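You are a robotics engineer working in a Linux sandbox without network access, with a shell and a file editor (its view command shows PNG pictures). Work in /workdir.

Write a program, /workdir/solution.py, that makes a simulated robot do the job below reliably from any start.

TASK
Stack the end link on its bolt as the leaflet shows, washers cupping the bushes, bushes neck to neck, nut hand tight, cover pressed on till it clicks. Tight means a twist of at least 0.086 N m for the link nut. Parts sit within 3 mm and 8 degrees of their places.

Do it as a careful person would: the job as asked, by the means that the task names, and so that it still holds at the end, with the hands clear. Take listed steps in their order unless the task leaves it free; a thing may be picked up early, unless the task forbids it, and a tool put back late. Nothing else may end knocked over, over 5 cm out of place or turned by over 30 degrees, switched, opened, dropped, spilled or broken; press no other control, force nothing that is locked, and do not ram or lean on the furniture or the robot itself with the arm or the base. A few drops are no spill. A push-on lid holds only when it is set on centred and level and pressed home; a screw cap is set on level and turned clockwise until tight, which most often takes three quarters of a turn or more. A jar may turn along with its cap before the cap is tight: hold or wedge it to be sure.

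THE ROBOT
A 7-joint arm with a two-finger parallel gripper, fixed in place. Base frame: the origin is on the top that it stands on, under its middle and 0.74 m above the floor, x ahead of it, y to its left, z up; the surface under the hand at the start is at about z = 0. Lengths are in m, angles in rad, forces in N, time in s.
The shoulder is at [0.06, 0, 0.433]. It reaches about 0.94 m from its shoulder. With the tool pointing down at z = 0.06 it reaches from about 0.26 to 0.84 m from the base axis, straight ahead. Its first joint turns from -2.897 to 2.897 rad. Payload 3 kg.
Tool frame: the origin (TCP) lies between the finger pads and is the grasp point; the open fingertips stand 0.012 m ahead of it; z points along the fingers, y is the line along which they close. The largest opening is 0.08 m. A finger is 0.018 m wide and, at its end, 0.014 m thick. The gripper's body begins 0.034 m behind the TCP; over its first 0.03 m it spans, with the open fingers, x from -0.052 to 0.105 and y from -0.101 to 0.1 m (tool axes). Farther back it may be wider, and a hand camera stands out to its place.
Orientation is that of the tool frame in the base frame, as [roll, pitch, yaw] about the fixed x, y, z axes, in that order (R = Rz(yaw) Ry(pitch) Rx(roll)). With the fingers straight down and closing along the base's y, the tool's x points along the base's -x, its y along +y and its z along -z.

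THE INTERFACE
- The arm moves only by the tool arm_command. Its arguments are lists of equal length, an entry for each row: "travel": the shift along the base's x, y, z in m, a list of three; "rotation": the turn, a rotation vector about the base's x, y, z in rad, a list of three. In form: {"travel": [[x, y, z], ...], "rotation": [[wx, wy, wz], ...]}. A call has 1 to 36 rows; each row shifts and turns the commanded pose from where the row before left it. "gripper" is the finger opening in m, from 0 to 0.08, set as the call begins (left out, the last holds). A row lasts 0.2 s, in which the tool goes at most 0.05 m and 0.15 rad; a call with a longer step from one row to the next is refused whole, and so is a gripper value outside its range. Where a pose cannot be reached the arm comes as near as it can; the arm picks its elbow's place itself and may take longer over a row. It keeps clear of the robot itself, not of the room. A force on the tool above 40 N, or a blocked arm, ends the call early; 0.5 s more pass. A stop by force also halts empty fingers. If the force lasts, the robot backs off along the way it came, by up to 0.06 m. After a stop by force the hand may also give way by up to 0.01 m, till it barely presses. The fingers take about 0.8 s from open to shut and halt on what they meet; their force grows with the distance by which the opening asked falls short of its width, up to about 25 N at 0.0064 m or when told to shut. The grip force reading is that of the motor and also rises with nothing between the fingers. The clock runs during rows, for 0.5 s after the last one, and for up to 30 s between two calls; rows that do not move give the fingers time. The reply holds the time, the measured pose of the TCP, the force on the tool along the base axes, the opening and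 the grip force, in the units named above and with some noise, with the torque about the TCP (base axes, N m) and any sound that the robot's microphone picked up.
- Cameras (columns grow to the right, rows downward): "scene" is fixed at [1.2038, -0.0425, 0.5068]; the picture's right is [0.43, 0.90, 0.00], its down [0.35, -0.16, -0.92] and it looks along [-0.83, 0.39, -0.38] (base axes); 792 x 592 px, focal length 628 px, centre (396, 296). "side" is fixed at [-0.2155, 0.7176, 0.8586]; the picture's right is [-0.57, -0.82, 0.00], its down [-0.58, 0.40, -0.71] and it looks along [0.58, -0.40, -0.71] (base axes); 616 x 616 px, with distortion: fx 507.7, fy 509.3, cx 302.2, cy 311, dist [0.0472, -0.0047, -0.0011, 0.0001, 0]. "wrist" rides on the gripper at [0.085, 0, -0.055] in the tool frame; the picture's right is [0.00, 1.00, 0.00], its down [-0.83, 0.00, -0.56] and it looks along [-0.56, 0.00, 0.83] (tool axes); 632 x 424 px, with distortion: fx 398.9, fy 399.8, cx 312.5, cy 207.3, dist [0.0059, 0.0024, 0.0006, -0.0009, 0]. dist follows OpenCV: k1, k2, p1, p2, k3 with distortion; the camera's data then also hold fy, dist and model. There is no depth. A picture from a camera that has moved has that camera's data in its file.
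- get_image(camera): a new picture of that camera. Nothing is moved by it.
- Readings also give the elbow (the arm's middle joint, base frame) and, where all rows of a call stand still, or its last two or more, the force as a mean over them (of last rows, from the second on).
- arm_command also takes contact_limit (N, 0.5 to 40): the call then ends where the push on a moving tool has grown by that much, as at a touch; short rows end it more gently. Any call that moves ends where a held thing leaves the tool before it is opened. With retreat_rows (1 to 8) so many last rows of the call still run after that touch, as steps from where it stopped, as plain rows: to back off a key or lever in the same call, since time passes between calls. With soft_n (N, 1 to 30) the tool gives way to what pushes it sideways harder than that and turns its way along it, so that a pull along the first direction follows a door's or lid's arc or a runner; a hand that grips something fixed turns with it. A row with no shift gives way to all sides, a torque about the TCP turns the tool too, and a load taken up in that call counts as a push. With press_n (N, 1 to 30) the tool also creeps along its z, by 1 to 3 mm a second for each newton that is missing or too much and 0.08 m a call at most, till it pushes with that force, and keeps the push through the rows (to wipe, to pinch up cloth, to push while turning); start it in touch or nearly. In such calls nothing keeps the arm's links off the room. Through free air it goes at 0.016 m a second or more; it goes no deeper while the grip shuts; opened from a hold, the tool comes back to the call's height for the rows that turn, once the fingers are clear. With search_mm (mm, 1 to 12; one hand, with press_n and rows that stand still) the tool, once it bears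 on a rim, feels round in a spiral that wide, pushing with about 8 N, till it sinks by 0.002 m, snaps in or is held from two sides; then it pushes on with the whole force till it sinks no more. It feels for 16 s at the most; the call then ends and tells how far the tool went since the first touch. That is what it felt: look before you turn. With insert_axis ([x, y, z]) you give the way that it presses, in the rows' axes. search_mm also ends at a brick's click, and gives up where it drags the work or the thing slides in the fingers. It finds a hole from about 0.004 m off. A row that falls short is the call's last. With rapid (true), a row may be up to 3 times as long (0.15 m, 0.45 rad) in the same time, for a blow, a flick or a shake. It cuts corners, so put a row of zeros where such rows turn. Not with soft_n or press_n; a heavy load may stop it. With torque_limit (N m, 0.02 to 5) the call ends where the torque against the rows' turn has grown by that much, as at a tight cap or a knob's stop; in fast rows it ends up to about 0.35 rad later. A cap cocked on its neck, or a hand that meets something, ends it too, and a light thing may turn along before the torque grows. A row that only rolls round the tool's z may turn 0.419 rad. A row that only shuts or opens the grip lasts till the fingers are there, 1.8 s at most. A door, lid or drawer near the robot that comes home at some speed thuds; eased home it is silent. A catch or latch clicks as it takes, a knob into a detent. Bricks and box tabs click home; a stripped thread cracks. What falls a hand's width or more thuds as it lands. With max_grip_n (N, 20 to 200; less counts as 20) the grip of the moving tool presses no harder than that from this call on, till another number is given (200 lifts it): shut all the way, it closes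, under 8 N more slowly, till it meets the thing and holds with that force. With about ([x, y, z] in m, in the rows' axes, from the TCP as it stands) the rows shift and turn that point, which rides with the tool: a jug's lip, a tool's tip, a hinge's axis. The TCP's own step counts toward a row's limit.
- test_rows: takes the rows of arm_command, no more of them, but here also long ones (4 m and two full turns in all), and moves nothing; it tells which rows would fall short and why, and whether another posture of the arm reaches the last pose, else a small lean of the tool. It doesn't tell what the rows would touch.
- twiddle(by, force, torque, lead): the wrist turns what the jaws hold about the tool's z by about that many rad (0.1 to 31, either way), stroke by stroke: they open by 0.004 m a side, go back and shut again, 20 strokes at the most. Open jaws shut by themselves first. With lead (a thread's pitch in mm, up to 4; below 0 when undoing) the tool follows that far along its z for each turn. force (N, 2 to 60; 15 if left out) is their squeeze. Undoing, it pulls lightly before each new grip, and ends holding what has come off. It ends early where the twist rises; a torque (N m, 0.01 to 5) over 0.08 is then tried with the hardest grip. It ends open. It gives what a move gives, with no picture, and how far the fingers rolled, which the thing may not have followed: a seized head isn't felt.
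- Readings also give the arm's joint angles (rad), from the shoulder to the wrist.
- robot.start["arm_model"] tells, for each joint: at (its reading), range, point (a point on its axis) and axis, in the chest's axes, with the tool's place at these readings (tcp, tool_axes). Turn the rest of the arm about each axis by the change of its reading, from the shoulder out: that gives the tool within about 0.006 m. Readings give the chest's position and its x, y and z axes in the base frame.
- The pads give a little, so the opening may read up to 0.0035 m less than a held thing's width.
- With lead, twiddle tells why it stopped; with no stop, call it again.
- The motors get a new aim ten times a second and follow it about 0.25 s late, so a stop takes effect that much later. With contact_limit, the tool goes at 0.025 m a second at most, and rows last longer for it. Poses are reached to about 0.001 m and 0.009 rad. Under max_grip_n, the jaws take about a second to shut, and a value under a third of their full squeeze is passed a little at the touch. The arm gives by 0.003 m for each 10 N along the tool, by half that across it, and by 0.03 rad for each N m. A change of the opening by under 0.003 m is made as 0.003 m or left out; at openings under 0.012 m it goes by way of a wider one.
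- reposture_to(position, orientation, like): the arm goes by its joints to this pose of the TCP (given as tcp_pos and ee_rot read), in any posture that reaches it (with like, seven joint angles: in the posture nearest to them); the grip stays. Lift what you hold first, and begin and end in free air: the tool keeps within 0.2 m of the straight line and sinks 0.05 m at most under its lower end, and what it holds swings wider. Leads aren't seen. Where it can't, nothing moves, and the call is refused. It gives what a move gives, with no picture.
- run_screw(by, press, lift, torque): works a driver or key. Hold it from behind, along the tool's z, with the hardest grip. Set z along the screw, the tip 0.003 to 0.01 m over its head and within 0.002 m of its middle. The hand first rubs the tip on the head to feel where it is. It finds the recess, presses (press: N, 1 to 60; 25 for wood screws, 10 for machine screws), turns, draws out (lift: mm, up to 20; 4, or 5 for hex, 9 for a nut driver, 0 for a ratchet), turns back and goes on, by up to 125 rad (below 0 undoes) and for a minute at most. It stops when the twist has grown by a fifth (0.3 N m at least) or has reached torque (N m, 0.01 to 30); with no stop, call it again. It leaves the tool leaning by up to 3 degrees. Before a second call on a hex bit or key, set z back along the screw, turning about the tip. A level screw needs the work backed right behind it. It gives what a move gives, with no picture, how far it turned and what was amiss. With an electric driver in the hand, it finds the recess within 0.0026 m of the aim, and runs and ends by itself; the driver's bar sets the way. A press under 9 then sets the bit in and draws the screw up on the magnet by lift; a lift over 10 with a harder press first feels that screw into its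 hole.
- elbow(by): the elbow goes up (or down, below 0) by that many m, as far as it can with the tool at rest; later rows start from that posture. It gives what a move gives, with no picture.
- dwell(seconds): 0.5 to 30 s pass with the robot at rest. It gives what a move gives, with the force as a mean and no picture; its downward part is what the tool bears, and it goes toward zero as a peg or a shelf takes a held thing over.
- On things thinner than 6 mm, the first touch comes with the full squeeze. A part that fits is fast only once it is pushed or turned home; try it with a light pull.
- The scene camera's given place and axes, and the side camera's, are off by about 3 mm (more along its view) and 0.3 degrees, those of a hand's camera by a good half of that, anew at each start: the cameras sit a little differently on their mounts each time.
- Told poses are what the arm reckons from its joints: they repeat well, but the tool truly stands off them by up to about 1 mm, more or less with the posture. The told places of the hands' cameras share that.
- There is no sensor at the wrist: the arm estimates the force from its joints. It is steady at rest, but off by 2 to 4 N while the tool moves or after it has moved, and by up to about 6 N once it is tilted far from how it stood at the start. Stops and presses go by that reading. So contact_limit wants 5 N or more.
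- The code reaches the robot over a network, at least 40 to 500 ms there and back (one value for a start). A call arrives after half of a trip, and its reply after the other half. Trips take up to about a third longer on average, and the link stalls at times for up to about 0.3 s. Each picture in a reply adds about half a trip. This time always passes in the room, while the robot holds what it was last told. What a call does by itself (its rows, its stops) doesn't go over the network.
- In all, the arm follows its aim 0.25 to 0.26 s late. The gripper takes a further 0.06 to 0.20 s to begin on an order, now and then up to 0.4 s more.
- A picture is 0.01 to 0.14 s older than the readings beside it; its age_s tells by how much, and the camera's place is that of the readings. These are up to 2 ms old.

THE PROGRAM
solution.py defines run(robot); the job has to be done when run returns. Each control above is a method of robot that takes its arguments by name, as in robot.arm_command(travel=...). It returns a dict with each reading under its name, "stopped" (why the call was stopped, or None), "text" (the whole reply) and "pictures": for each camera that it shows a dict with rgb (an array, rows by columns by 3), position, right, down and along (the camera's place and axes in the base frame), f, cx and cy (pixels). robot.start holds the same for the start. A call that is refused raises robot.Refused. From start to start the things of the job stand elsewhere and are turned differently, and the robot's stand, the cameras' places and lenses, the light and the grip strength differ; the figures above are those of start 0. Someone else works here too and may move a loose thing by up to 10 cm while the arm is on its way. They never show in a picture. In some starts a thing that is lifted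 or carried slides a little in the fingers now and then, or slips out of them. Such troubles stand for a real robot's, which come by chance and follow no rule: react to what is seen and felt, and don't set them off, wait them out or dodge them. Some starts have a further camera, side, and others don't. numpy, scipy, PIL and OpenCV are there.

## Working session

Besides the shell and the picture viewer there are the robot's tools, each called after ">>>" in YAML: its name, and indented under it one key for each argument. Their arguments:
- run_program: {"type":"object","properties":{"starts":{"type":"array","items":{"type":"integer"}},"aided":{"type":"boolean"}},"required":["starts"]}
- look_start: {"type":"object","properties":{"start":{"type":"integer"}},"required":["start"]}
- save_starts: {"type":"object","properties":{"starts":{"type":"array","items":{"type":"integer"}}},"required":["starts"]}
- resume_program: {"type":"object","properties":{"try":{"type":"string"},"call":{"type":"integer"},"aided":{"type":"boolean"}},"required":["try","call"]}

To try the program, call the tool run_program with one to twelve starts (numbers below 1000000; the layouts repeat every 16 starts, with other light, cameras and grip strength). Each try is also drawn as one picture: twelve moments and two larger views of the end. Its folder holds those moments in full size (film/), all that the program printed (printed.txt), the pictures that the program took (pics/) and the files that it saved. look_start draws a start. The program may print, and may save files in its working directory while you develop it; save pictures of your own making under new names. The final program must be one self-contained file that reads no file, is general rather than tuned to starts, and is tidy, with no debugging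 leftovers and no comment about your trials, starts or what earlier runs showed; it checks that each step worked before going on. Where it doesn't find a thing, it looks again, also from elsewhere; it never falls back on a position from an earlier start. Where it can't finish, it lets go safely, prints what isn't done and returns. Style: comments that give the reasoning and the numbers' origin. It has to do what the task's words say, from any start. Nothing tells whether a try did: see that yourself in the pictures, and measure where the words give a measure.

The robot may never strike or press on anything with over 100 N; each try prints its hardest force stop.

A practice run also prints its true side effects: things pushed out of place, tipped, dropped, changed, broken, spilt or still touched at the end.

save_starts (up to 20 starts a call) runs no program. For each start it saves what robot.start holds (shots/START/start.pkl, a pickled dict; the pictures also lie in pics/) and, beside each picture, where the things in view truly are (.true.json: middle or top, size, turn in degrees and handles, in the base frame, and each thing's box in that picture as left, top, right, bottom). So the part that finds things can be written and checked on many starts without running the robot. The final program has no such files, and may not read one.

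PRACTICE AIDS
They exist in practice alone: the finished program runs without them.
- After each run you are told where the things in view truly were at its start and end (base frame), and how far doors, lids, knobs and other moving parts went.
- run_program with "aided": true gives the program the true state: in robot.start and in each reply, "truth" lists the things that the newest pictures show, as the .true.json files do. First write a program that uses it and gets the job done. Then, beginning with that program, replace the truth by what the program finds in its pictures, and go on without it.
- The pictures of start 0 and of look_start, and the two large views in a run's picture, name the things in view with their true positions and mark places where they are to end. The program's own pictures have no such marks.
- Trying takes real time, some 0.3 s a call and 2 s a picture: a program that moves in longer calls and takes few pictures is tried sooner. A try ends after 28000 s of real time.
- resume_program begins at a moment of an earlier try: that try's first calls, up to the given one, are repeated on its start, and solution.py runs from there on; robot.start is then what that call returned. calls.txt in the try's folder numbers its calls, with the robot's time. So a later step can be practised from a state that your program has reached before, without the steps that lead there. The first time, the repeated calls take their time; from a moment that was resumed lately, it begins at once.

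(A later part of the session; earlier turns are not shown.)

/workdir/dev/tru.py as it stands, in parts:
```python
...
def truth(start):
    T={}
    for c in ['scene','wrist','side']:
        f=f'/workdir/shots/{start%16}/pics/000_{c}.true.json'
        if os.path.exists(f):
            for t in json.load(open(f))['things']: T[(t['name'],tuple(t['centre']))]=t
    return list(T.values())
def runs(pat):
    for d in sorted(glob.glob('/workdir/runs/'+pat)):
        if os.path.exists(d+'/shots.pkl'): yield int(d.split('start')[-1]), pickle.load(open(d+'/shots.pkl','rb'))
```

View /workdir/dev/m.png

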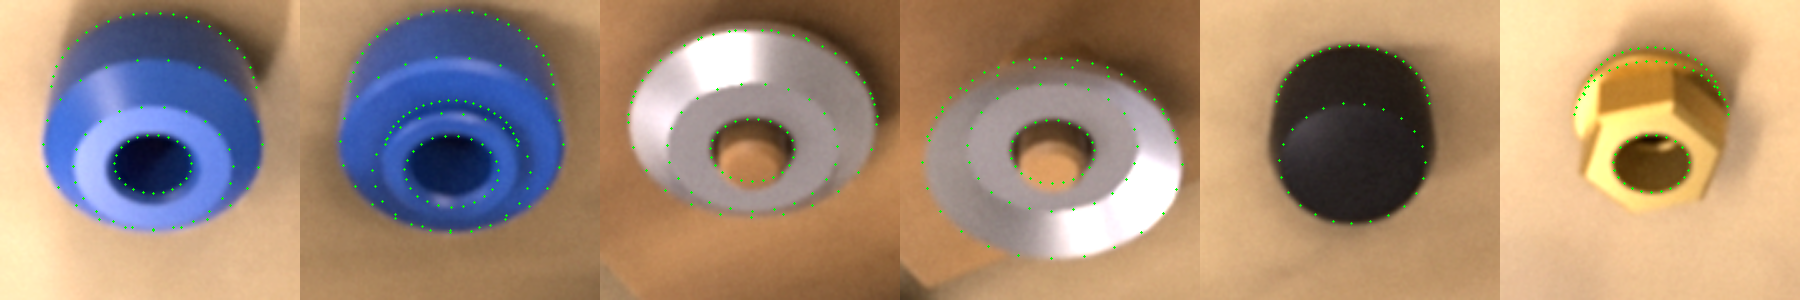

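```bash
cd /workdir
mkdir -p dev/src; cat > dev/src/10_view.py <<'EOF'
"""Stack a sway bar end link on its bolt, tighten the nut and press the cover on."""
import cv2
import numpy as np
from scipy.optimize import least_squares
from scipy.spatial.transform import Rotation

MM = 0.001
UP = np.array([0.0, 0.0, 1.0])
SHOULDER = np.array([0.06, 0.0, 0.433])

# Sizes of the kit, measured in wrist pictures and by touch.
BOLT_TOP, BOLT_RADIUS, BOLT_HEAD = 0.177, 4.75 * MM, 0.034
BOARD_TOP = 0.018
SHEET_LEAN, SHEET_LENGTH = 0.47, 0.297   # the leaflets are 0.297 m sheets that reach 0.265 m high


def unit(v):
    return v / np.linalg.norm(v, axis=-1, keepdims=True)


def heading(angle):
    """Level unit vector(s) at this angle from the base's x."""
    return np.stack([np.cos(angle), np.sin(angle), np.zeros_like(angle, float)], -1)


def at_height(place, z):
    return np.array([place[0], place[1], z])


def turn(vector):
    return Rotation.from_rotvec(vector).as_matrix()


def grid(*axes):
    """All combinations of the values on the axes, one to a row."""
    return np.stack(np.meshgrid(*axes, indexing="ij"), -1).reshape(-1, len(axes))


def ramp(value, low, high):
    return np.clip((value - low) / (high - low), 0, 1)


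def sample(image, pixels):
    """Bilinear values of an image at pixel places given in an array of any shape."""
    flat = np.asarray(pixels, np.float32).reshape(-1, 2)
    padded = np.zeros((-(-len(flat) // 1024) * 1024, 2), np.float32)   # remap takes no long rows
    padded[:len(flat)] = flat
    out = cv2.remap(image, padded.reshape(-1, 1024, 2), None, cv2.INTER_LINEAR,
                    borderMode=cv2.BORDER_REPLICATE)
    return out.reshape(len(padded), -1)[:len(flat)].reshape(np.shape(pixels)[:-1] + image.shape[2:])


# ---------------------------------------------------------------- pictures

class View:
    """A wrist picture with its camera."""

    FINGER_ROW = 300   # below this row the fingers may cover the picture

    def __init__(self, picture):
        self.rgb = picture["rgb"]
        self.told_eye = np.array(picture["position"], float)
        self.told_axes = Rotation.from_matrix([picture[k] for k in ("right", "down", "along")]).as_matrix()
        self.matrix = np.array([[picture["f"], 0, picture["cx"]],
                                [0, picture.get("fy", picture["f"]), picture["cy"]], [0, 0, 1.0]])
        self.dist = np.array(picture.get("dist", np.zeros(5)), float)
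        self.smooth = cv2.GaussianBlur(self.rgb.astype(np.float32), (0, 0), 0.8)
        # Log ratios of the channels don't change with brightness, and a colour cast only shifts them.
        log = np.log(self.smooth + 4)
        self.light, self.red, self.yellow = log.mean(2), log[..., 0] - log[..., 1], log[..., 1] - log[..., 2]
        self.correct(np.zeros(6))

    def correct(self, mount):
        """Apply the mount's error: a shift and a turn, in the camera's own axes."""
        self.eye = self.told_eye + mount[:3] @ self.told_axes
        self.axes = turn(mount[3:]) @ self.told_axes

    def project(self, points):
        local = (np.asarray(points) - self.eye) @ self.axes.T
        depth = np.maximum(local[..., 2], 0.01)
        x, y = np.clip(local[..., 0] / depth, -3, 3), np.clip(local[..., 1] / depth, -3, 3)
        k1, k2, p1, p2, k3 = self.dist
        r2 = x * x + y * y
        gain = 1 + r2 * (k1 + r2 * (k2 + r2 * k3))
        bent = np.stack([x * gain + 2 * p1 * x * y + p2 * (r2 + 2 * x * x),
                         y * gain + p1 * (r2 + 2 * y * y) + 2 * p2 * x * y], -1)
        return bent * np.diag(self.matrix)[:2] + self.matrix[:2, 2]

    def rays(self, pixels):
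        flat = cv2.undistortPoints(np.array(pixels, float).reshape(-1, 1, 2), self.matrix, self.dist)[:, 0]
        return unit(np.c_[flat, np.ones(len(flat))] @ self.axes)

    def on_level(self, pixels, z):
        """Where the rays of these pixels come down to the height z (far away if they never do)."""
        rays = self.rays(pixels)
        return self.eye + rays * ((z - self.eye[2]) / np.minimum(rays[:, 2:], -0.01))

    def shows(self, pixels, last_row=FINGER_ROW):
        column, row = pixels[..., 0], pixels[..., 1]
        return (column > 2) & (column < self.rgb.shape[1] - 3) & (row > 2) & (row < last_row)

    def normals(self, points, tangents):
        """Unit normals, in the picture, of edges that run through the points along the tangents."""
        along = unit(self.project(points + 0.1 * MM * tangents) - self.project(points))
        return np.stack([along[..., 1], -along[..., 0]], -1)

    def classify(self, wood):
        """Soft masks of the materials, from their colours against that of the table's wood.

        Against the wood, yellow is about -0.9 on the bushes, -0.3 on steel and paper, up to +0.1 in
        shadows and +0.2 to +0.4 on brass; the washer board is as yellow as dull brass, but 0.12
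        redder. The black parts are at least 0.7 darker than what lies round them.
        """
        red, yellow = self.red - wood[0], self.yellow - wood[1]
        around = cv2.morphologyEx(self.light, cv2.MORPH_CLOSE, np.ones((91, 91), np.uint8))
        blue = ramp(-yellow, 0.42, 0.62)
        black = ramp(around - self.light, 0.55, 0.95) * (1 - blue)
        self.brassiness = yellow - np.maximum(red, 0)
        self.masks = {
            "blue": blue,
            "black": black,
            "brass": ramp(self.brassiness, 0.06, 0.16),
            "steel": ramp(-yellow, 0.06, 0.18) * (1 - blue),
            "wood": ramp(yellow, -0.16, -0.08),
        }


def wood_colour(views):
    """The table fills most of what is yellowish in the pictures (grey is near 0, wood near 0.25)."""
    colours = np.concatenate([np.dstack([v.red, v.yellow])[:View.FINGER_ROW:4, ::4].reshape(-1, 2) for v in views])
    return np.median(colours[colours[:, 1] > 0.5 * np.percentile(colours[:, 1], 85)], axis=0)


# ---------------------------------------------------------------- the bolt

def shaft_scores(view, places, lowest=0.045):
    """For each place, the share of an upright shaft there that is brass between duller flanks."""
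    heights = np.linspace(lowest, BOLT_TOP - 0.003, 14)
    axis = np.c_[places, np.zeros(len(places))][:, None] + heights[:, None] * UP
    side = 2.2 * BOLT_RADIUS * unit(np.cross(axis - view.eye, UP) + 1e-9)
    pixels = view.project(axis)
    middle, left, right = (sample(view.brassiness, view.project(axis + k * side)) for k in (0, -1, 1))
    good = ramp(np.minimum(middle, middle - np.maximum(left, right)), 0.03, 0.12)
    return (good * view.shows(pixels)).mean(1)


def find_bolt(views):
    """The place where at least two views agree on an upright brass shaft, or None."""
    guesses = []
    for view in views:
        rows, columns = np.nonzero(view.masks["brass"][:View.FINGER_ROW] > 0.9)
        pixels = np.c_[columns, rows][::len(rows) // 1500 + 1]
        if len(pixels):
            places = view.on_level(pixels, 0.11)[:, :2]   # as if each were half way up the shaft
            guesses.extend(places[np.argsort(-shaft_scores(view, places))[:40]])
    if not guesses:
        return None
    places = np.array(guesses)
    for step in (3 * MM, 1 * MM, None):
        scores = np.array([shaft_scores(view, places) for view in views])
        best = np.argmax(scores.sum(0))
        if step:
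            places = places[best] + step * grid(range(-6, 7), range(-6, 7))
    return places[best] if np.sum(scores[:, best] > 0.45) >= 2 and scores[:, best].max() > 0.7 else None


def bolt_outline(view, place, top, lowest):
    """Pixels on the shaft's two flanks and round the far side of its tip, with outward normals."""
    away = np.arctan2(*(place - view.eye[:2])[::-1])
    graze = np.arccos(-BOLT_RADIUS / max(np.linalg.norm(place - view.eye[:2]), 0.01))
    heights = np.linspace(lowest, top - 0.003, 16)
    arc = away + np.linspace(-1.0, 1.0, 12)
    out = heading(np.r_[np.full(16, away + graze), np.full(16, away - graze), arc])
    radii = np.r_[np.full(32, BOLT_RADIUS), np.full(12, BOLT_RADIUS - 0.7 * MM)]   # the tip is chamfered
    points = np.c_[np.tile(place, (44, 1)), np.r_[heights, heights, np.full(12, top)]] + radii[:, None] * out
    normals = view.normals(points, np.r_[np.tile(UP, (32, 1)), heading(arc + np.pi / 2)])
    pixels = view.project(points)
    outward = np.sum(normals * (view.project(points + MM * out) - pixels), 1)
    return pixels, normals * np.sign(outward)[:, None]


def brass_edges(view, pixels, normals, reach):
    """The brass's edge within reach pixels along each normal, and whether there is one."""
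    offsets = np.arange(-reach - 1.5, reach + 1.51, 0.25)
    profile = sample(view.yellow, pixels[:, None] + offsets[:, None] * normals[:, None])
    fall = profile[:, :-12] - profile[:, 12:]
    weight = np.maximum(fall - 0.7 * fall.max(1, keepdims=True), 0) + 1e-9
    found = pixels + normals * (weight @ offsets[6:-6] / weight.sum(1))[:, None]
    return found, (fall.max(1) > 0.06) & view.shows(found)


def calibrate(views, place):
    """The bolt's place and the camera mount's error, from views all round the bolt.

    The mount's error turns with the hand and the bolt doesn't, so the two can be told apart.
    Returns place, mount and the median misfit in pixels.
    """
    def outlines(x):
        for view in views:
            view.correct(x[2:8])
            pixels, normals = bolt_outline(view, x[:2], BOLT_TOP, 0.05)
            yield pixels + x[8] * normals, normals   # blur widens the shaft by x[8] pixels

    def misfit(x):
        errors = np.concatenate([np.sum((pixels - found) * normals, 1)[good]
                                 for (pixels, normals), (found, good) in zip(outlines(x), edges)])
        robust = np.sign(errors) * np.sqrt(np.log1p((errors / 0.7) ** 2))
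        # The mount is said to be off by about 2 mm and 0.2 degrees; edge points err in groups, so weigh that up.
        return np.r_[robust, 2 * x[2:5] / (2 * MM), 2 * x[5:8] / 0.0035]

    x = np.r_[place, np.zeros(7)]
    for reach in (14, 8, 4, 2.5):
        edges = [brass_edges(view, *outline, reach) for view, outline in zip(views, outlines(x))]
        fit = least_squares(misfit, x, x_scale=[MM] * 8 + [1], max_nfev=15)
        x = fit.x
    return x[:2], x[2:8], 0.7 * np.sqrt(np.expm1(np.median(fit.fun[:-6] ** 2)))


def vice_angle(views, bolt):
    """The direction of the vice's 0.115 by 0.06 m foot plate: where its two ends hide the wood."""
    angles = np.radians(np.arange(0, 180, 3))
    ends = grid([-0.053, -0.045, 0.045, 0.053], [-0.025, -0.012, 0, 0.012, 0.025])
    points = (at_height(bolt, 0.008) + ends[:, :1, None] * heading(angles)
              + ends[:, 1:, None] * heading(angles + np.pi / 2))
    wood = 0
    for view in views:
        pixels = view.project(points)
        wood = wood + np.where(view.shows(pixels), sample(view.masks["wood"], pixels), 0.5).sum(0)
    return angles[np.argmin(wood)]


# ---------------------------------------------------------------- the leaflets

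def printed_points(views):
    """Points in space from SIFT features that two views share."""
    sift = cv2.SIFT_create(1200, contrastThreshold=0.03)
    features = []
    for view in views:
        grey = cv2.normalize(cv2.cvtColor(view.rgb, cv2.COLOR_RGB2GRAY), None, 0, 255, cv2.NORM_MINMAX)
        mask = (cv2.blur(view.masks["wood"], (9, 9)) < 0.3).astype(np.uint8)
        mask[View.FINGER_ROW + 10:] = 0
        keys, descriptors = sift.detectAndCompute(grey, mask)
        if len(keys) > 5:
            features.append((view.eye, view.rays([k.pt for k in keys]), descriptors))
    points = [np.zeros((0, 3))]
    for i, (eye_a, rays_a, words_a) in enumerate(features):
        for eye_b, rays_b, words_b in features[:i]:
            pairs = np.array([(m.queryIdx, m.trainIdx) for m, n in cv2.BFMatcher().knnMatch(words_a, words_b, k=2)
                              if m.distance < 0.8 * n.distance], int).reshape(-1, 2)
            a, b, base = rays_a[pairs[:, 0]], rays_b[pairs[:, 1]], eye_b - eye_a
            cos = np.sum(a * b, 1)
            sin2 = np.maximum(1 - cos ** 2, 1e-9)
            along_a, along_b = (a @ base - cos * (b @ base)) / sin2, (cos * (a @ base) - b @ base) / sin2
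            on_a, on_b = eye_a + a * along_a[:, None], eye_b + b * along_b[:, None]
            # The rays have to meet, in front of both cameras, and at 6 degrees or more to tell the depth.
            good = (np.linalg.norm(on_a - on_b, axis=1) < 3 * MM) & (sin2 > 0.01) & (np.minimum(along_a, along_b) > 0.08)
            points.append((on_a + on_b)[good] / 2)
    return np.concatenate(points)


def find_sheets(views, bolt):
    """The leaflets, each as the two ends of its foot line and the level direction it leans back in."""
    points = printed_points(views)
    points = points[(points[:, 2] > 0.015) & (points[:, 2] < 0.27) & (np.linalg.norm(points[:, :2] - bolt, axis=1) < 0.8)]
    points = points[np.unique(np.round(points / (4 * MM)), axis=0, return_index=True)[1]]
    sheets, backs = [], heading(np.radians(np.arange(0, 360, 1.0)))
    while len(points) >= 15 and len(sheets) < 4:
        # Vote for the direction and the distance of the foot line; a sheet leans away from the bolt.
        feet = (points - at_height(bolt, 0)) @ backs.T - points[:, 2:] * np.tan(SHEET_LEAN)
        distances = np.arange(0.08, 0.7, 2 * MM)
        votes = np.array([np.sum(np.abs(feet - d) < 4 * MM, 0) for d in distances])
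        row, column = np.unravel_index(np.argmax(votes), votes.shape)
        back, across = backs[column], np.cross(UP, backs[column])
        off, places = np.abs(feet[:, column] - distances[row]), points @ across
        # The print has no gap of 0.05 m within a sheet; keep the longest run.
        line = np.sort(places[off < 5 * MM])
        run = max(np.split(line, np.nonzero(np.diff(line) > 0.05)[0] + 1), key=len)
        if len(run) < 15:
            break
        within = (places > run[0] - 0.03) & (places < run[-1] + 0.03)
        if np.ptp(points[within & (off < 5 * MM), 2]) > 0.05:
            foot = back * (distances[row] + bolt @ back[:2])
            sheets.append((foot + across * (run[0] - 0.025), foot + across * (run[-1] + 0.025), back))
        points = points[~(within & (off < 0.03))]
    return sheets
EOF
cat > dev/t1.py <<'EOF'
import sys,time; sys.path.insert(0,'/workdir/dev'); from tru import *
exec(open('/workdir/dev/src/10_view.py').read())
np.set_printoptions(precision=3,suppress=True,linewidth=200)
for st,S in runs('009_*'):
    t=time.time(); V=[View(s['pic']) for s in S]; w=wood_colour(V)
    for v in V: v.classify(w)
    b=find_bolt(V); t1=time.time()-t
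    print(st,w,b,None if b is None else np.array([shaft_scores(v,b[None])[0] for v in V]).round(1),round(t1,1),end=' ')
    if b is None: print(); continue
    print('vice',np.degrees(vice_angle(V,b)).round())
    for A,B,back in find_sheets(V,b): print('    sheet mid',((A+B)/2+back*0.0965)[:2],'w',np.linalg.norm(A-B).round(3),'yaw',(np.degrees(np.arctan2(back[1],back[0]))-90).round(),end='')
    print('  TRUE',[(t['centre'][:2],t['size'][0],t['yaw']) for t in truth(st) if 'leaf' in t['name']])
EOF
python3 dev/t1.py
```

```text
17 [0.127 0.244] [0.563 0.148] [1.  1.  1.  0.8 0.  0.  1. ] 0.2 vice 45.0
    sheet mid [0.817 0.016] w 0.183 yaw -132.0  TRUE []
18 [0.113 0.238] [0.451 0.036] [0.  0.  0.  1.  0.9 1.  0.6] 0.1 vice 45.0
    sheet mid [ 0.436 -0.344] w 0.214 yaw -131.0    sheet mid [ 0.68 -0.17] w 0.271 yaw -132.0  TRUE [([0.425, -0.338], 0.16, -130.0)]
19 [0.141 0.293] [ 0.497 -0.257] [1. 1. 1. 1. 0. 0. 0.] 0.1 vice 0.0
    sheet mid [0.387 0.042] w 0.45 yaw 0.0    sheet mid [0.748 0.062] w 0.188 yaw 4.0  TRUE []
20 [0.113 0.26 ] [0.548 0.152] [1.  0.9 1.  0.7 0.  0.  0. ] 0.1 vice 51.0
  TRUE [([0.558, -0.286], 0.16, -131.0)]
22 [0.139 0.244] [ 0.446 -0.24 ] [0.  0.  0.  1.  0.6 0.9 0. ] 0.1 vice 177.0
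    sheet mid [ 0.201 -0.55 ] w 0.193 yaw -174.0    sheet mid [ 0.47 -0.52] w 0.269 yaw -176.0  TRUE [([0.196, -0.542], 0.16, 178.0)]
24 [0.154 0.263] [ 0.394 -0.295] [1. 1. 1. 0. 0. 0. 1.] 0.1 vice 0.0
    sheet mid [ 0.457 -0.605] w 0.395 yaw -181.0  TRUE [([0.077, -0.574], 0.16, 143.0)]
25 [0.146 0.268] [0.494 0.24 ] [1. 1. 1. 1. 0. 0. 0.] 0.1 vice 0.0
    sheet mid [0.386 0.501] w 0.455 yaw -2.0  TRUE [([0.39, 0.491], 0.42, -1.0)]
26 [0.066 0.215] [0.494 0.234] [0. 1. 1. 1. 1. 0. 0.] 0.1 vice 0.0
    sheet mid [0.322 0.513] w 0.441 yaw -5.0  TRUE [([0.323, 0.507], 0.42, -5.0)]
27 [0.156 0.237] [0.517 0.097] [0.  0.  0.  1.  0.7 1.  0. ] 0.1 vice 33.0
    sheet mid [ 0.492 -0.287] w 0.197 yaw -156.0    sheet mid [ 0.709 -0.004] w 0.236 yaw -123.0  TRUE []
28 [0.145 0.301] [0.517 0.11 ] [1. 1. 1. 0. 0. 0. 1.] 0.1 vice 42.0
    sheet mid [ 0.751 -0.094] w 0.242 yaw -137.0  TRUE []
30 [0.1   0.237] [0.334 0.295] [1. 1. 0. 0. 0. 0. 1.] 0.1 vice 12.0
    sheet mid [0.14  0.578] w 0.444 yaw 3.0  TRUE [([0.149, 0.572], 0.42, 5.0)]
31 [0.161 0.278] [0.287 0.45 ] [1. 1. 1. 0. 0. 0. 1.] 0.1 vice 90.0
  TRUE []
```

```bash
cd /workdir; ls; ls dev dev/src runs; nproc; free -g
```

```text
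dev
pics
runs
shots
solution.py
start0
dev:
b1.py
base.py
cam.py
e1.py
e2.py
e3.py
e4.py
e5.py
e6.py
e7.py
e8.py
m.png
m2.png
mos.py
sc0.png
sc1.png
sc2.png
sc3.png
src
t1.py
tru.py

dev/src:
10_view.py

runs:
002_start0
003_start0
004_start0
005_start0
006_start0
007_start0
008_start0
009_start17
009_start18
009_start19
009_start20
009_start22
009_start24
009_start25
009_start26
009_start27
009_start28
009_start30
009_start31
2
               total        used        free      shared  buff/cache   available
Mem:               3           0           3           0           0           3
Swap:              0           0           0
```

```bash
cd /workdir; cat dev/src/10_view.py; cat dev/base.py
```

```text
"""Stack a sway bar end link on its bolt, tighten the nut and press the cover on."""
import cv2
import numpy as np
from scipy.optimize import least_squares
from scipy.spatial.transform import Rotation

MM = 0.001
UP = np.array([0.0, 0.0, 1.0])
SHOULDER = np.array([0.06, 0.0, 0.433])

# Sizes of the kit, measured in wrist pictures and by touch.
BOLT_TOP, BOLT_RADIUS, BOLT_HEAD = 0.177, 4.75 * MM, 0.034
BOARD_TOP = 0.018
SHEET_LEAN, SHEET_LENGTH = 0.47, 0.297   # the leaflets are 0.297 m sheets that reach 0.265 m high


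def unit(v):
    return v / np.linalg.norm(v, axis=-1, keepdims=True)


def heading(angle):
    """Level unit vector(s) at this angle from the base's x."""
    return np.stack([np.cos(angle), np.sin(angle), np.zeros_like(angle, float)], -1)


def at_height(place, z):
    return np.array([place[0], place[1], z])


def turn(vector):
    return Rotation.from_rotvec(vector).as_matrix()


def grid(*axes):
    """All combinations of the values on the axes, one to a row."""
    return np.stack(np.meshgrid(*axes, indexing="ij"), -1).reshape(-1, len(axes))


def ramp(value, low, high):
    return np.clip((value - low) / (high - low), 0, 1)


def sample(image, pixels):
    """Bilinear values of an image at pixel places given in an array of any shape."""
    flat = np.asarray(pixels, np.float32).reshape(-1, 2)
    padded = np.zeros((-(-len(flat) // 1024) * 1024, 2), np.float32)   # remap takes no long rows
    padded[:len(flat)] = flat
    out = cv2.remap(image, padded.reshape(-1, 1024, 2), None, cv2.INTER_LINEAR,
                    borderMode=cv2.BORDER_REPLICATE)
    return out.reshape(len(padded), -1)[:len(flat)].reshape(np.shape(pixels)[:-1] + image.shape[2:])


# ---------------------------------------------------------------- pictures

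class View:
    """A wrist picture with its camera."""

    FINGER_ROW = 300   # below this row the fingers may cover the picture

    def __init__(self, picture):
        self.rgb = picture["rgb"]
        self.told_eye = np.array(picture["position"], float)
        self.told_axes = Rotation.from_matrix([picture[k] for k in ("right", "down", "along")]).as_matrix()
        self.matrix = np.array([[picture["f"], 0, picture["cx"]],
                                [0, picture.get("fy", picture["f"]), picture["cy"]], [0, 0, 1.0]])
        self.dist = np.array(picture.get("dist", np.zeros(5)), float)
        self.smooth = cv2.GaussianBlur(self.rgb.astype(np.float32), (0, 0), 0.8)
        # Log ratios of the channels don't change with brightness, and a colour cast only shifts them.
        log = np.log(self.smooth + 4)
        self.light, self.red, self.yellow = log.mean(2), log[..., 0] - log[..., 1], log[..., 1] - log[..., 2]
        self.correct(np.zeros(6))

    def correct(self, mount):
        """Apply the mount's error: a shift and a turn, in the camera's own axes."""
        self.eye = self.told_eye + mount[:3] @ self.told_axes
        self.axes = turn(mount[3:]) @ self.told_axes

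    def project(self, points):
        local = (np.asarray(points) - self.eye) @ self.axes.T
        depth = np.maximum(local[..., 2], 0.01)
        x, y = np.clip(local[..., 0] / depth, -3, 3), np.clip(local[..., 1] / depth, -3, 3)
        k1, k2, p1, p2, k3 = self.dist
        r2 = x * x + y * y
        gain = 1 + r2 * (k1 + r2 * (k2 + r2 * k3))
        bent = np.stack([x * gain + 2 * p1 * x * y + p2 * (r2 + 2 * x * x),
                         y * gain + p1 * (r2 + 2 * y * y) + 2 * p2 * x * y], -1)
        return bent * np.diag(self.matrix)[:2] + self.matrix[:2, 2]

    def rays(self, pixels):
        flat = cv2.undistortPoints(np.array(pixels, float).reshape(-1, 1, 2), self.matrix, self.dist)[:, 0]
        return unit(np.c_[flat, np.ones(len(flat))] @ self.axes)

    def on_level(self, pixels, z):
        """Where the rays of these pixels come down to the height z (far away if they never do)."""
        rays = self.rays(pixels)
        return self.eye + rays * ((z - self.eye[2]) / np.minimum(rays[:, 2:], -0.01))

    def shows(self, pixels, last_row=FINGER_ROW):
        column, row = pixels[..., 0], pixels[..., 1]
        return (column > 2) & (column < self.rgb.shape[1] - 3) & (row > 2) & (row < last_row)

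    def normals(self, points, tangents):
        """Unit normals, in the picture, of edges that run through the points along the tangents."""
        along = unit(self.project(points + 0.1 * MM * tangents) - self.project(points))
        return np.stack([along[..., 1], -along[..., 0]], -1)

    def classify(self, wood):
        """Soft masks of the materials, from their colours against that of the table's wood.

        Against the wood, yellow is about -0.9 on the bushes, -0.3 on steel and paper, up to +0.1 in
        shadows and +0.2 to +0.4 on brass; the washer board is as yellow as dull brass, but 0.12
        redder. The black parts are at least 0.7 darker than what lies round them.
        """
        red, yellow = self.red - wood[0], self.yellow - wood[1]
        around = cv2.morphologyEx(self.light, cv2.MORPH_CLOSE, np.ones((91, 91), np.uint8))
        blue = ramp(-yellow, 0.42, 0.62)
        black = ramp(around - self.light, 0.55, 0.95) * (1 - blue)
        self.brassiness = yellow - np.maximum(red, 0)
        self.masks = {
            "blue": blue,
            "black": black,
            "brass": ramp(self.brassiness, 0.06, 0.16),
            "steel": ramp(-yellow, 0.06, 0.18) * (1 - blue),
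            "wood": ramp(yellow, -0.16, -0.08),
        }


def wood_colour(views):
    """The table fills most of what is yellowish in the pictures (grey is near 0, wood near 0.25)."""
    colours = np.concatenate([np.dstack([v.red, v.yellow])[:View.FINGER_ROW:4, ::4].reshape(-1, 2) for v in views])
    return np.median(colours[colours[:, 1] > 0.5 * np.percentile(colours[:, 1], 85)], axis=0)


# ---------------------------------------------------------------- the bolt

def shaft_scores(view, places, lowest=0.045):
    """For each place, the share of an upright shaft there that is brass between duller flanks."""
    heights = np.linspace(lowest, BOLT_TOP - 0.003, 14)
    axis = np.c_[places, np.zeros(len(places))][:, None] + heights[:, None] * UP
    side = 2.2 * BOLT_RADIUS * unit(np.cross(axis - view.eye, UP) + 1e-9)
    pixels = view.project(axis)
    middle, left, right = (sample(view.brassiness, view.project(axis + k * side)) for k in (0, -1, 1))
    good = ramp(np.minimum(middle, middle - np.maximum(left, right)), 0.03, 0.12)
    return (good * view.shows(pixels)).mean(1)


def find_bolt(views):
    """The place where at least two views agree on an upright brass shaft, or None."""
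    guesses = []
    for view in views:
        rows, columns = np.nonzero(view.masks["brass"][:View.FINGER_ROW] > 0.9)
        pixels = np.c_[columns, rows][::len(rows) // 1500 + 1]
        if len(pixels):
            places = view.on_level(pixels, 0.11)[:, :2]   # as if each were half way up the shaft
            guesses.extend(places[np.argsort(-shaft_scores(view, places))[:40]])
    if not guesses:
        return None
    places = np.array(guesses)
    for step in (3 * MM, 1 * MM, None):
        scores = np.array([shaft_scores(view, places) for view in views])
        best = np.argmax(scores.sum(0))
        if step:
            places = places[best] + step * grid(range(-6, 7), range(-6, 7))
    return places[best] if np.sum(scores[:, best] > 0.45) >= 2 and scores[:, best].max() > 0.7 else None


def bolt_outline(view, place, top, lowest):
    """Pixels on the shaft's two flanks and round the far side of its tip, with outward normals."""
    away = np.arctan2(*(place - view.eye[:2])[::-1])
    graze = np.arccos(-BOLT_RADIUS / max(np.linalg.norm(place - view.eye[:2]), 0.01))
    heights = np.linspace(lowest, top - 0.003, 16)
    arc = away + np.linspace(-1.0, 1.0, 12)
    out = heading(np.r_[np.full(16, away + graze), np.full(16, away - graze), arc])
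    radii = np.r_[np.full(32, BOLT_RADIUS), np.full(12, BOLT_RADIUS - 0.7 * MM)]   # the tip is chamfered
    points = np.c_[np.tile(place, (44, 1)), np.r_[heights, heights, np.full(12, top)]] + radii[:, None] * out
    normals = view.normals(points, np.r_[np.tile(UP, (32, 1)), heading(arc + np.pi / 2)])
    pixels = view.project(points)
    outward = np.sum(normals * (view.project(points + MM * out) - pixels), 1)
    return pixels, normals * np.sign(outward)[:, None]


def brass_edges(view, pixels, normals, reach):
    """The brass's edge within reach pixels along each normal, and whether there is one."""
    offsets = np.arange(-reach - 1.5, reach + 1.51, 0.25)
    profile = sample(view.yellow, pixels[:, None] + offsets[:, None] * normals[:, None])
    fall = profile[:, :-12] - profile[:, 12:]
    weight = np.maximum(fall - 0.7 * fall.max(1, keepdims=True), 0) + 1e-9
    found = pixels + normals * (weight @ offsets[6:-6] / weight.sum(1))[:, None]
    return found, (fall.max(1) > 0.06) & view.shows(found)


def calibrate(views, place):
    """The bolt's place and the camera mount's error, from views all round the bolt.

    The mount's error turns with the hand and the bolt doesn't, so the two can be told apart.
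    Returns place, mount and the median misfit in pixels.
    """
    def outlines(x):
        for view in views:
            view.correct(x[2:8])
            pixels, normals = bolt_outline(view, x[:2], BOLT_TOP, 0.05)
            yield pixels + x[8] * normals, normals   # blur widens the shaft by x[8] pixels

    def misfit(x):
        errors = np.concatenate([np.sum((pixels - found) * normals, 1)[good]
                                 for (pixels, normals), (found, good) in zip(outlines(x), edges)])
        robust = np.sign(errors) * np.sqrt(np.log1p((errors / 0.7) ** 2))
        # The mount is said to be off by about 2 mm and 0.2 degrees; edge points err in groups, so weigh that up.
        return np.r_[robust, 2 * x[2:5] / (2 * MM), 2 * x[5:8] / 0.0035]

    x = np.r_[place, np.zeros(7)]
    for reach in (14, 8, 4, 2.5):
        edges = [brass_edges(view, *outline, reach) for view, outline in zip(views, outlines(x))]
        fit = least_squares(misfit, x, x_scale=[MM] * 8 + [1], max_nfev=15)
        x = fit.x
    return x[:2], x[2:8], 0.7 * np.sqrt(np.expm1(np.median(fit.fun[:-6] ** 2)))


def vice_angle(views, bolt):
    """The direction of the vice's 0.115 by 0.06 m foot plate: where its two ends hide the wood."""
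    angles = np.radians(np.arange(0, 180, 3))
    ends = grid([-0.053, -0.045, 0.045, 0.053], [-0.025, -0.012, 0, 0.012, 0.025])
    points = (at_height(bolt, 0.008) + ends[:, :1, None] * heading(angles)
              + ends[:, 1:, None] * heading(angles + np.pi / 2))
    wood = 0
    for view in views:
        pixels = view.project(points)
        wood = wood + np.where(view.shows(pixels), sample(view.masks["wood"], pixels), 0.5).sum(0)
    return angles[np.argmin(wood)]


# ---------------------------------------------------------------- the leaflets

def printed_points(views):
    """Points in space from SIFT features that two views share."""
    sift = cv2.SIFT_create(1200, contrastThreshold=0.03)
    features = []
    for view in views:
        grey = cv2.normalize(cv2.cvtColor(view.rgb, cv2.COLOR_RGB2GRAY), None, 0, 255, cv2.NORM_MINMAX)
        mask = (cv2.blur(view.masks["wood"], (9, 9)) < 0.3).astype(np.uint8)
        mask[View.FINGER_ROW + 10:] = 0
        keys, descriptors = sift.detectAndCompute(grey, mask)
        if len(keys) > 5:
            features.append((view.eye, view.rays([k.pt for k in keys]), descriptors))
    points = [np.zeros((0, 3))]
    for i, (eye_a, rays_a, words_a) in enumerate(features):
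        for eye_b, rays_b, words_b in features[:i]:
            pairs = np.array([(m.queryIdx, m.trainIdx) for m, n in cv2.BFMatcher().knnMatch(words_a, words_b, k=2)
                              if m.distance < 0.8 * n.distance], int).reshape(-1, 2)
            a, b, base = rays_a[pairs[:, 0]], rays_b[pairs[:, 1]], eye_b - eye_a
            cos = np.sum(a * b, 1)
            sin2 = np.maximum(1 - cos ** 2, 1e-9)
            along_a, along_b = (a @ base - cos * (b @ base)) / sin2, (cos * (a @ base) - b @ base) / sin2
            on_a, on_b = eye_a + a * along_a[:, None], eye_b + b * along_b[:, None]
            # The rays have to meet, in front of both cameras, and at 6 degrees or more to tell the depth.
            good = (np.linalg.norm(on_a - on_b, axis=1) < 3 * MM) & (sin2 > 0.01) & (np.minimum(along_a, along_b) > 0.08)
            points.append((on_a + on_b)[good] / 2)
    return np.concatenate(points)


def find_sheets(views, bolt):
    """The leaflets, each as the two ends of its foot line and the level direction it leans back in."""
    points = printed_points(views)
    points = points[(points[:, 2] > 0.015) & (points[:, 2] < 0.27) & (np.linalg.norm(points[:, :2] - bolt, axis=1) < 0.8)]
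    points = points[np.unique(np.round(points / (4 * MM)), axis=0, return_index=True)[1]]
    sheets, backs = [], heading(np.radians(np.arange(0, 360, 1.0)))
    while len(points) >= 15 and len(sheets) < 4:
        # Vote for the direction and the distance of the foot line; a sheet leans away from the bolt.
        feet = (points - at_height(bolt, 0)) @ backs.T - points[:, 2:] * np.tan(SHEET_LEAN)
        distances = np.arange(0.08, 0.7, 2 * MM)
        votes = np.array([np.sum(np.abs(feet - d) < 4 * MM, 0) for d in distances])
        row, column = np.unravel_index(np.argmax(votes), votes.shape)
        back, across = backs[column], np.cross(UP, backs[column])
        off, places = np.abs(feet[:, column] - distances[row]), points @ across
        # The print has no gap of 0.05 m within a sheet; keep the longest run.
        line = np.sort(places[off < 5 * MM])
        run = max(np.split(line, np.nonzero(np.diff(line) > 0.05)[0] + 1), key=len)
        if len(run) < 15:
            break
        within = (places > run[0] - 0.03) & (places < run[-1] + 0.03)
        if np.ptp(points[within & (off < 5 * MM), 2]) > 0.05:
            foot = back * (distances[row] + bolt @ back[:2])
            sheets.append((foot + across * (run[0] - 0.025), foot + across * (run[-1] + 0.025), back))
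        points = points[~(within & (off < 0.03))]
    return sheets
import numpy as np, cv2, pickle, time
from scipy.spatial.transform import Rotation as Rot
DOWN = np.diag([-1.0, 1.0, -1.0])
def Rz(a): return Rot.from_euler('z', a).as_matrix()
def Ry(a): return Rot.from_euler('y', a).as_matrix()
def down(yaw, lean=0.0): return Rz(yaw) @ Ry(-lean) @ DOWN
class Arm:
    def __init__(s, robot):
        s.r = robot; s.last = robot.start
        s.p = np.array(s.last['tcp_pos']); s.R = Rot.from_euler('xyz', s.last['ee_rot']).as_matrix()
        s.n = 0; s.shots = []
    def meas(s):
        return np.array(s.last['tcp_pos']), Rot.from_euler('xyz', s.last['ee_rot']).as_matrix()
    def go(s, p, R=None, step=0.045, rest=0, **kw):
        R = s.R if R is None else R
        d = np.array(p) - s.p; w = Rot.from_matrix(R @ s.R.T).as_rotvec()
        n = int(max(1, np.ceil(np.linalg.norm(d) / step), np.ceil(np.linalg.norm(w) / 0.14)))
        rows = [(d / n, w / n)] * n + [(np.zeros(3), np.zeros(3))] * rest
        for i in range(0, len(rows), 36):
            c = rows[i:i + 36]
            s.last = s.r.arm_command(travel=[list(map(float, a)) for a, b in c], rotation=[list(map(float, b)) for a, b in c], **kw)
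            if s.last['stopped']: break
        s.p, s.R = np.array(p, float), R
        if s.last['stopped']:
            s.p, s.R = s.meas()
        return s.last
    def show(s, tag=''):
        l = s.last
        print(tag, 't', l['time'], 'cmd', s.p.round(4), 'tcp', l['tcp_pos'], l['ee_rot'], 'F', l['ft_force'], 'T', l['torque'], 'op', l['opening'], l['grip_force'], 'stop', l['stopped'], list(l.get('pictures', {})))
    def look(s, cam='wrist'):
        r = s.r.get_image(camera=cam); pic = r['pictures'][cam]
        s.shots.append(dict(pic=pic, tcp=r.get('tcp_pos'), rot=r.get('ee_rot'), truth=r.get('truth'), op=r.get('opening')))
        return pic
    def save(s, name='shots.pkl'):
        pickle.dump(s.shots, open(name, 'wb'))
```

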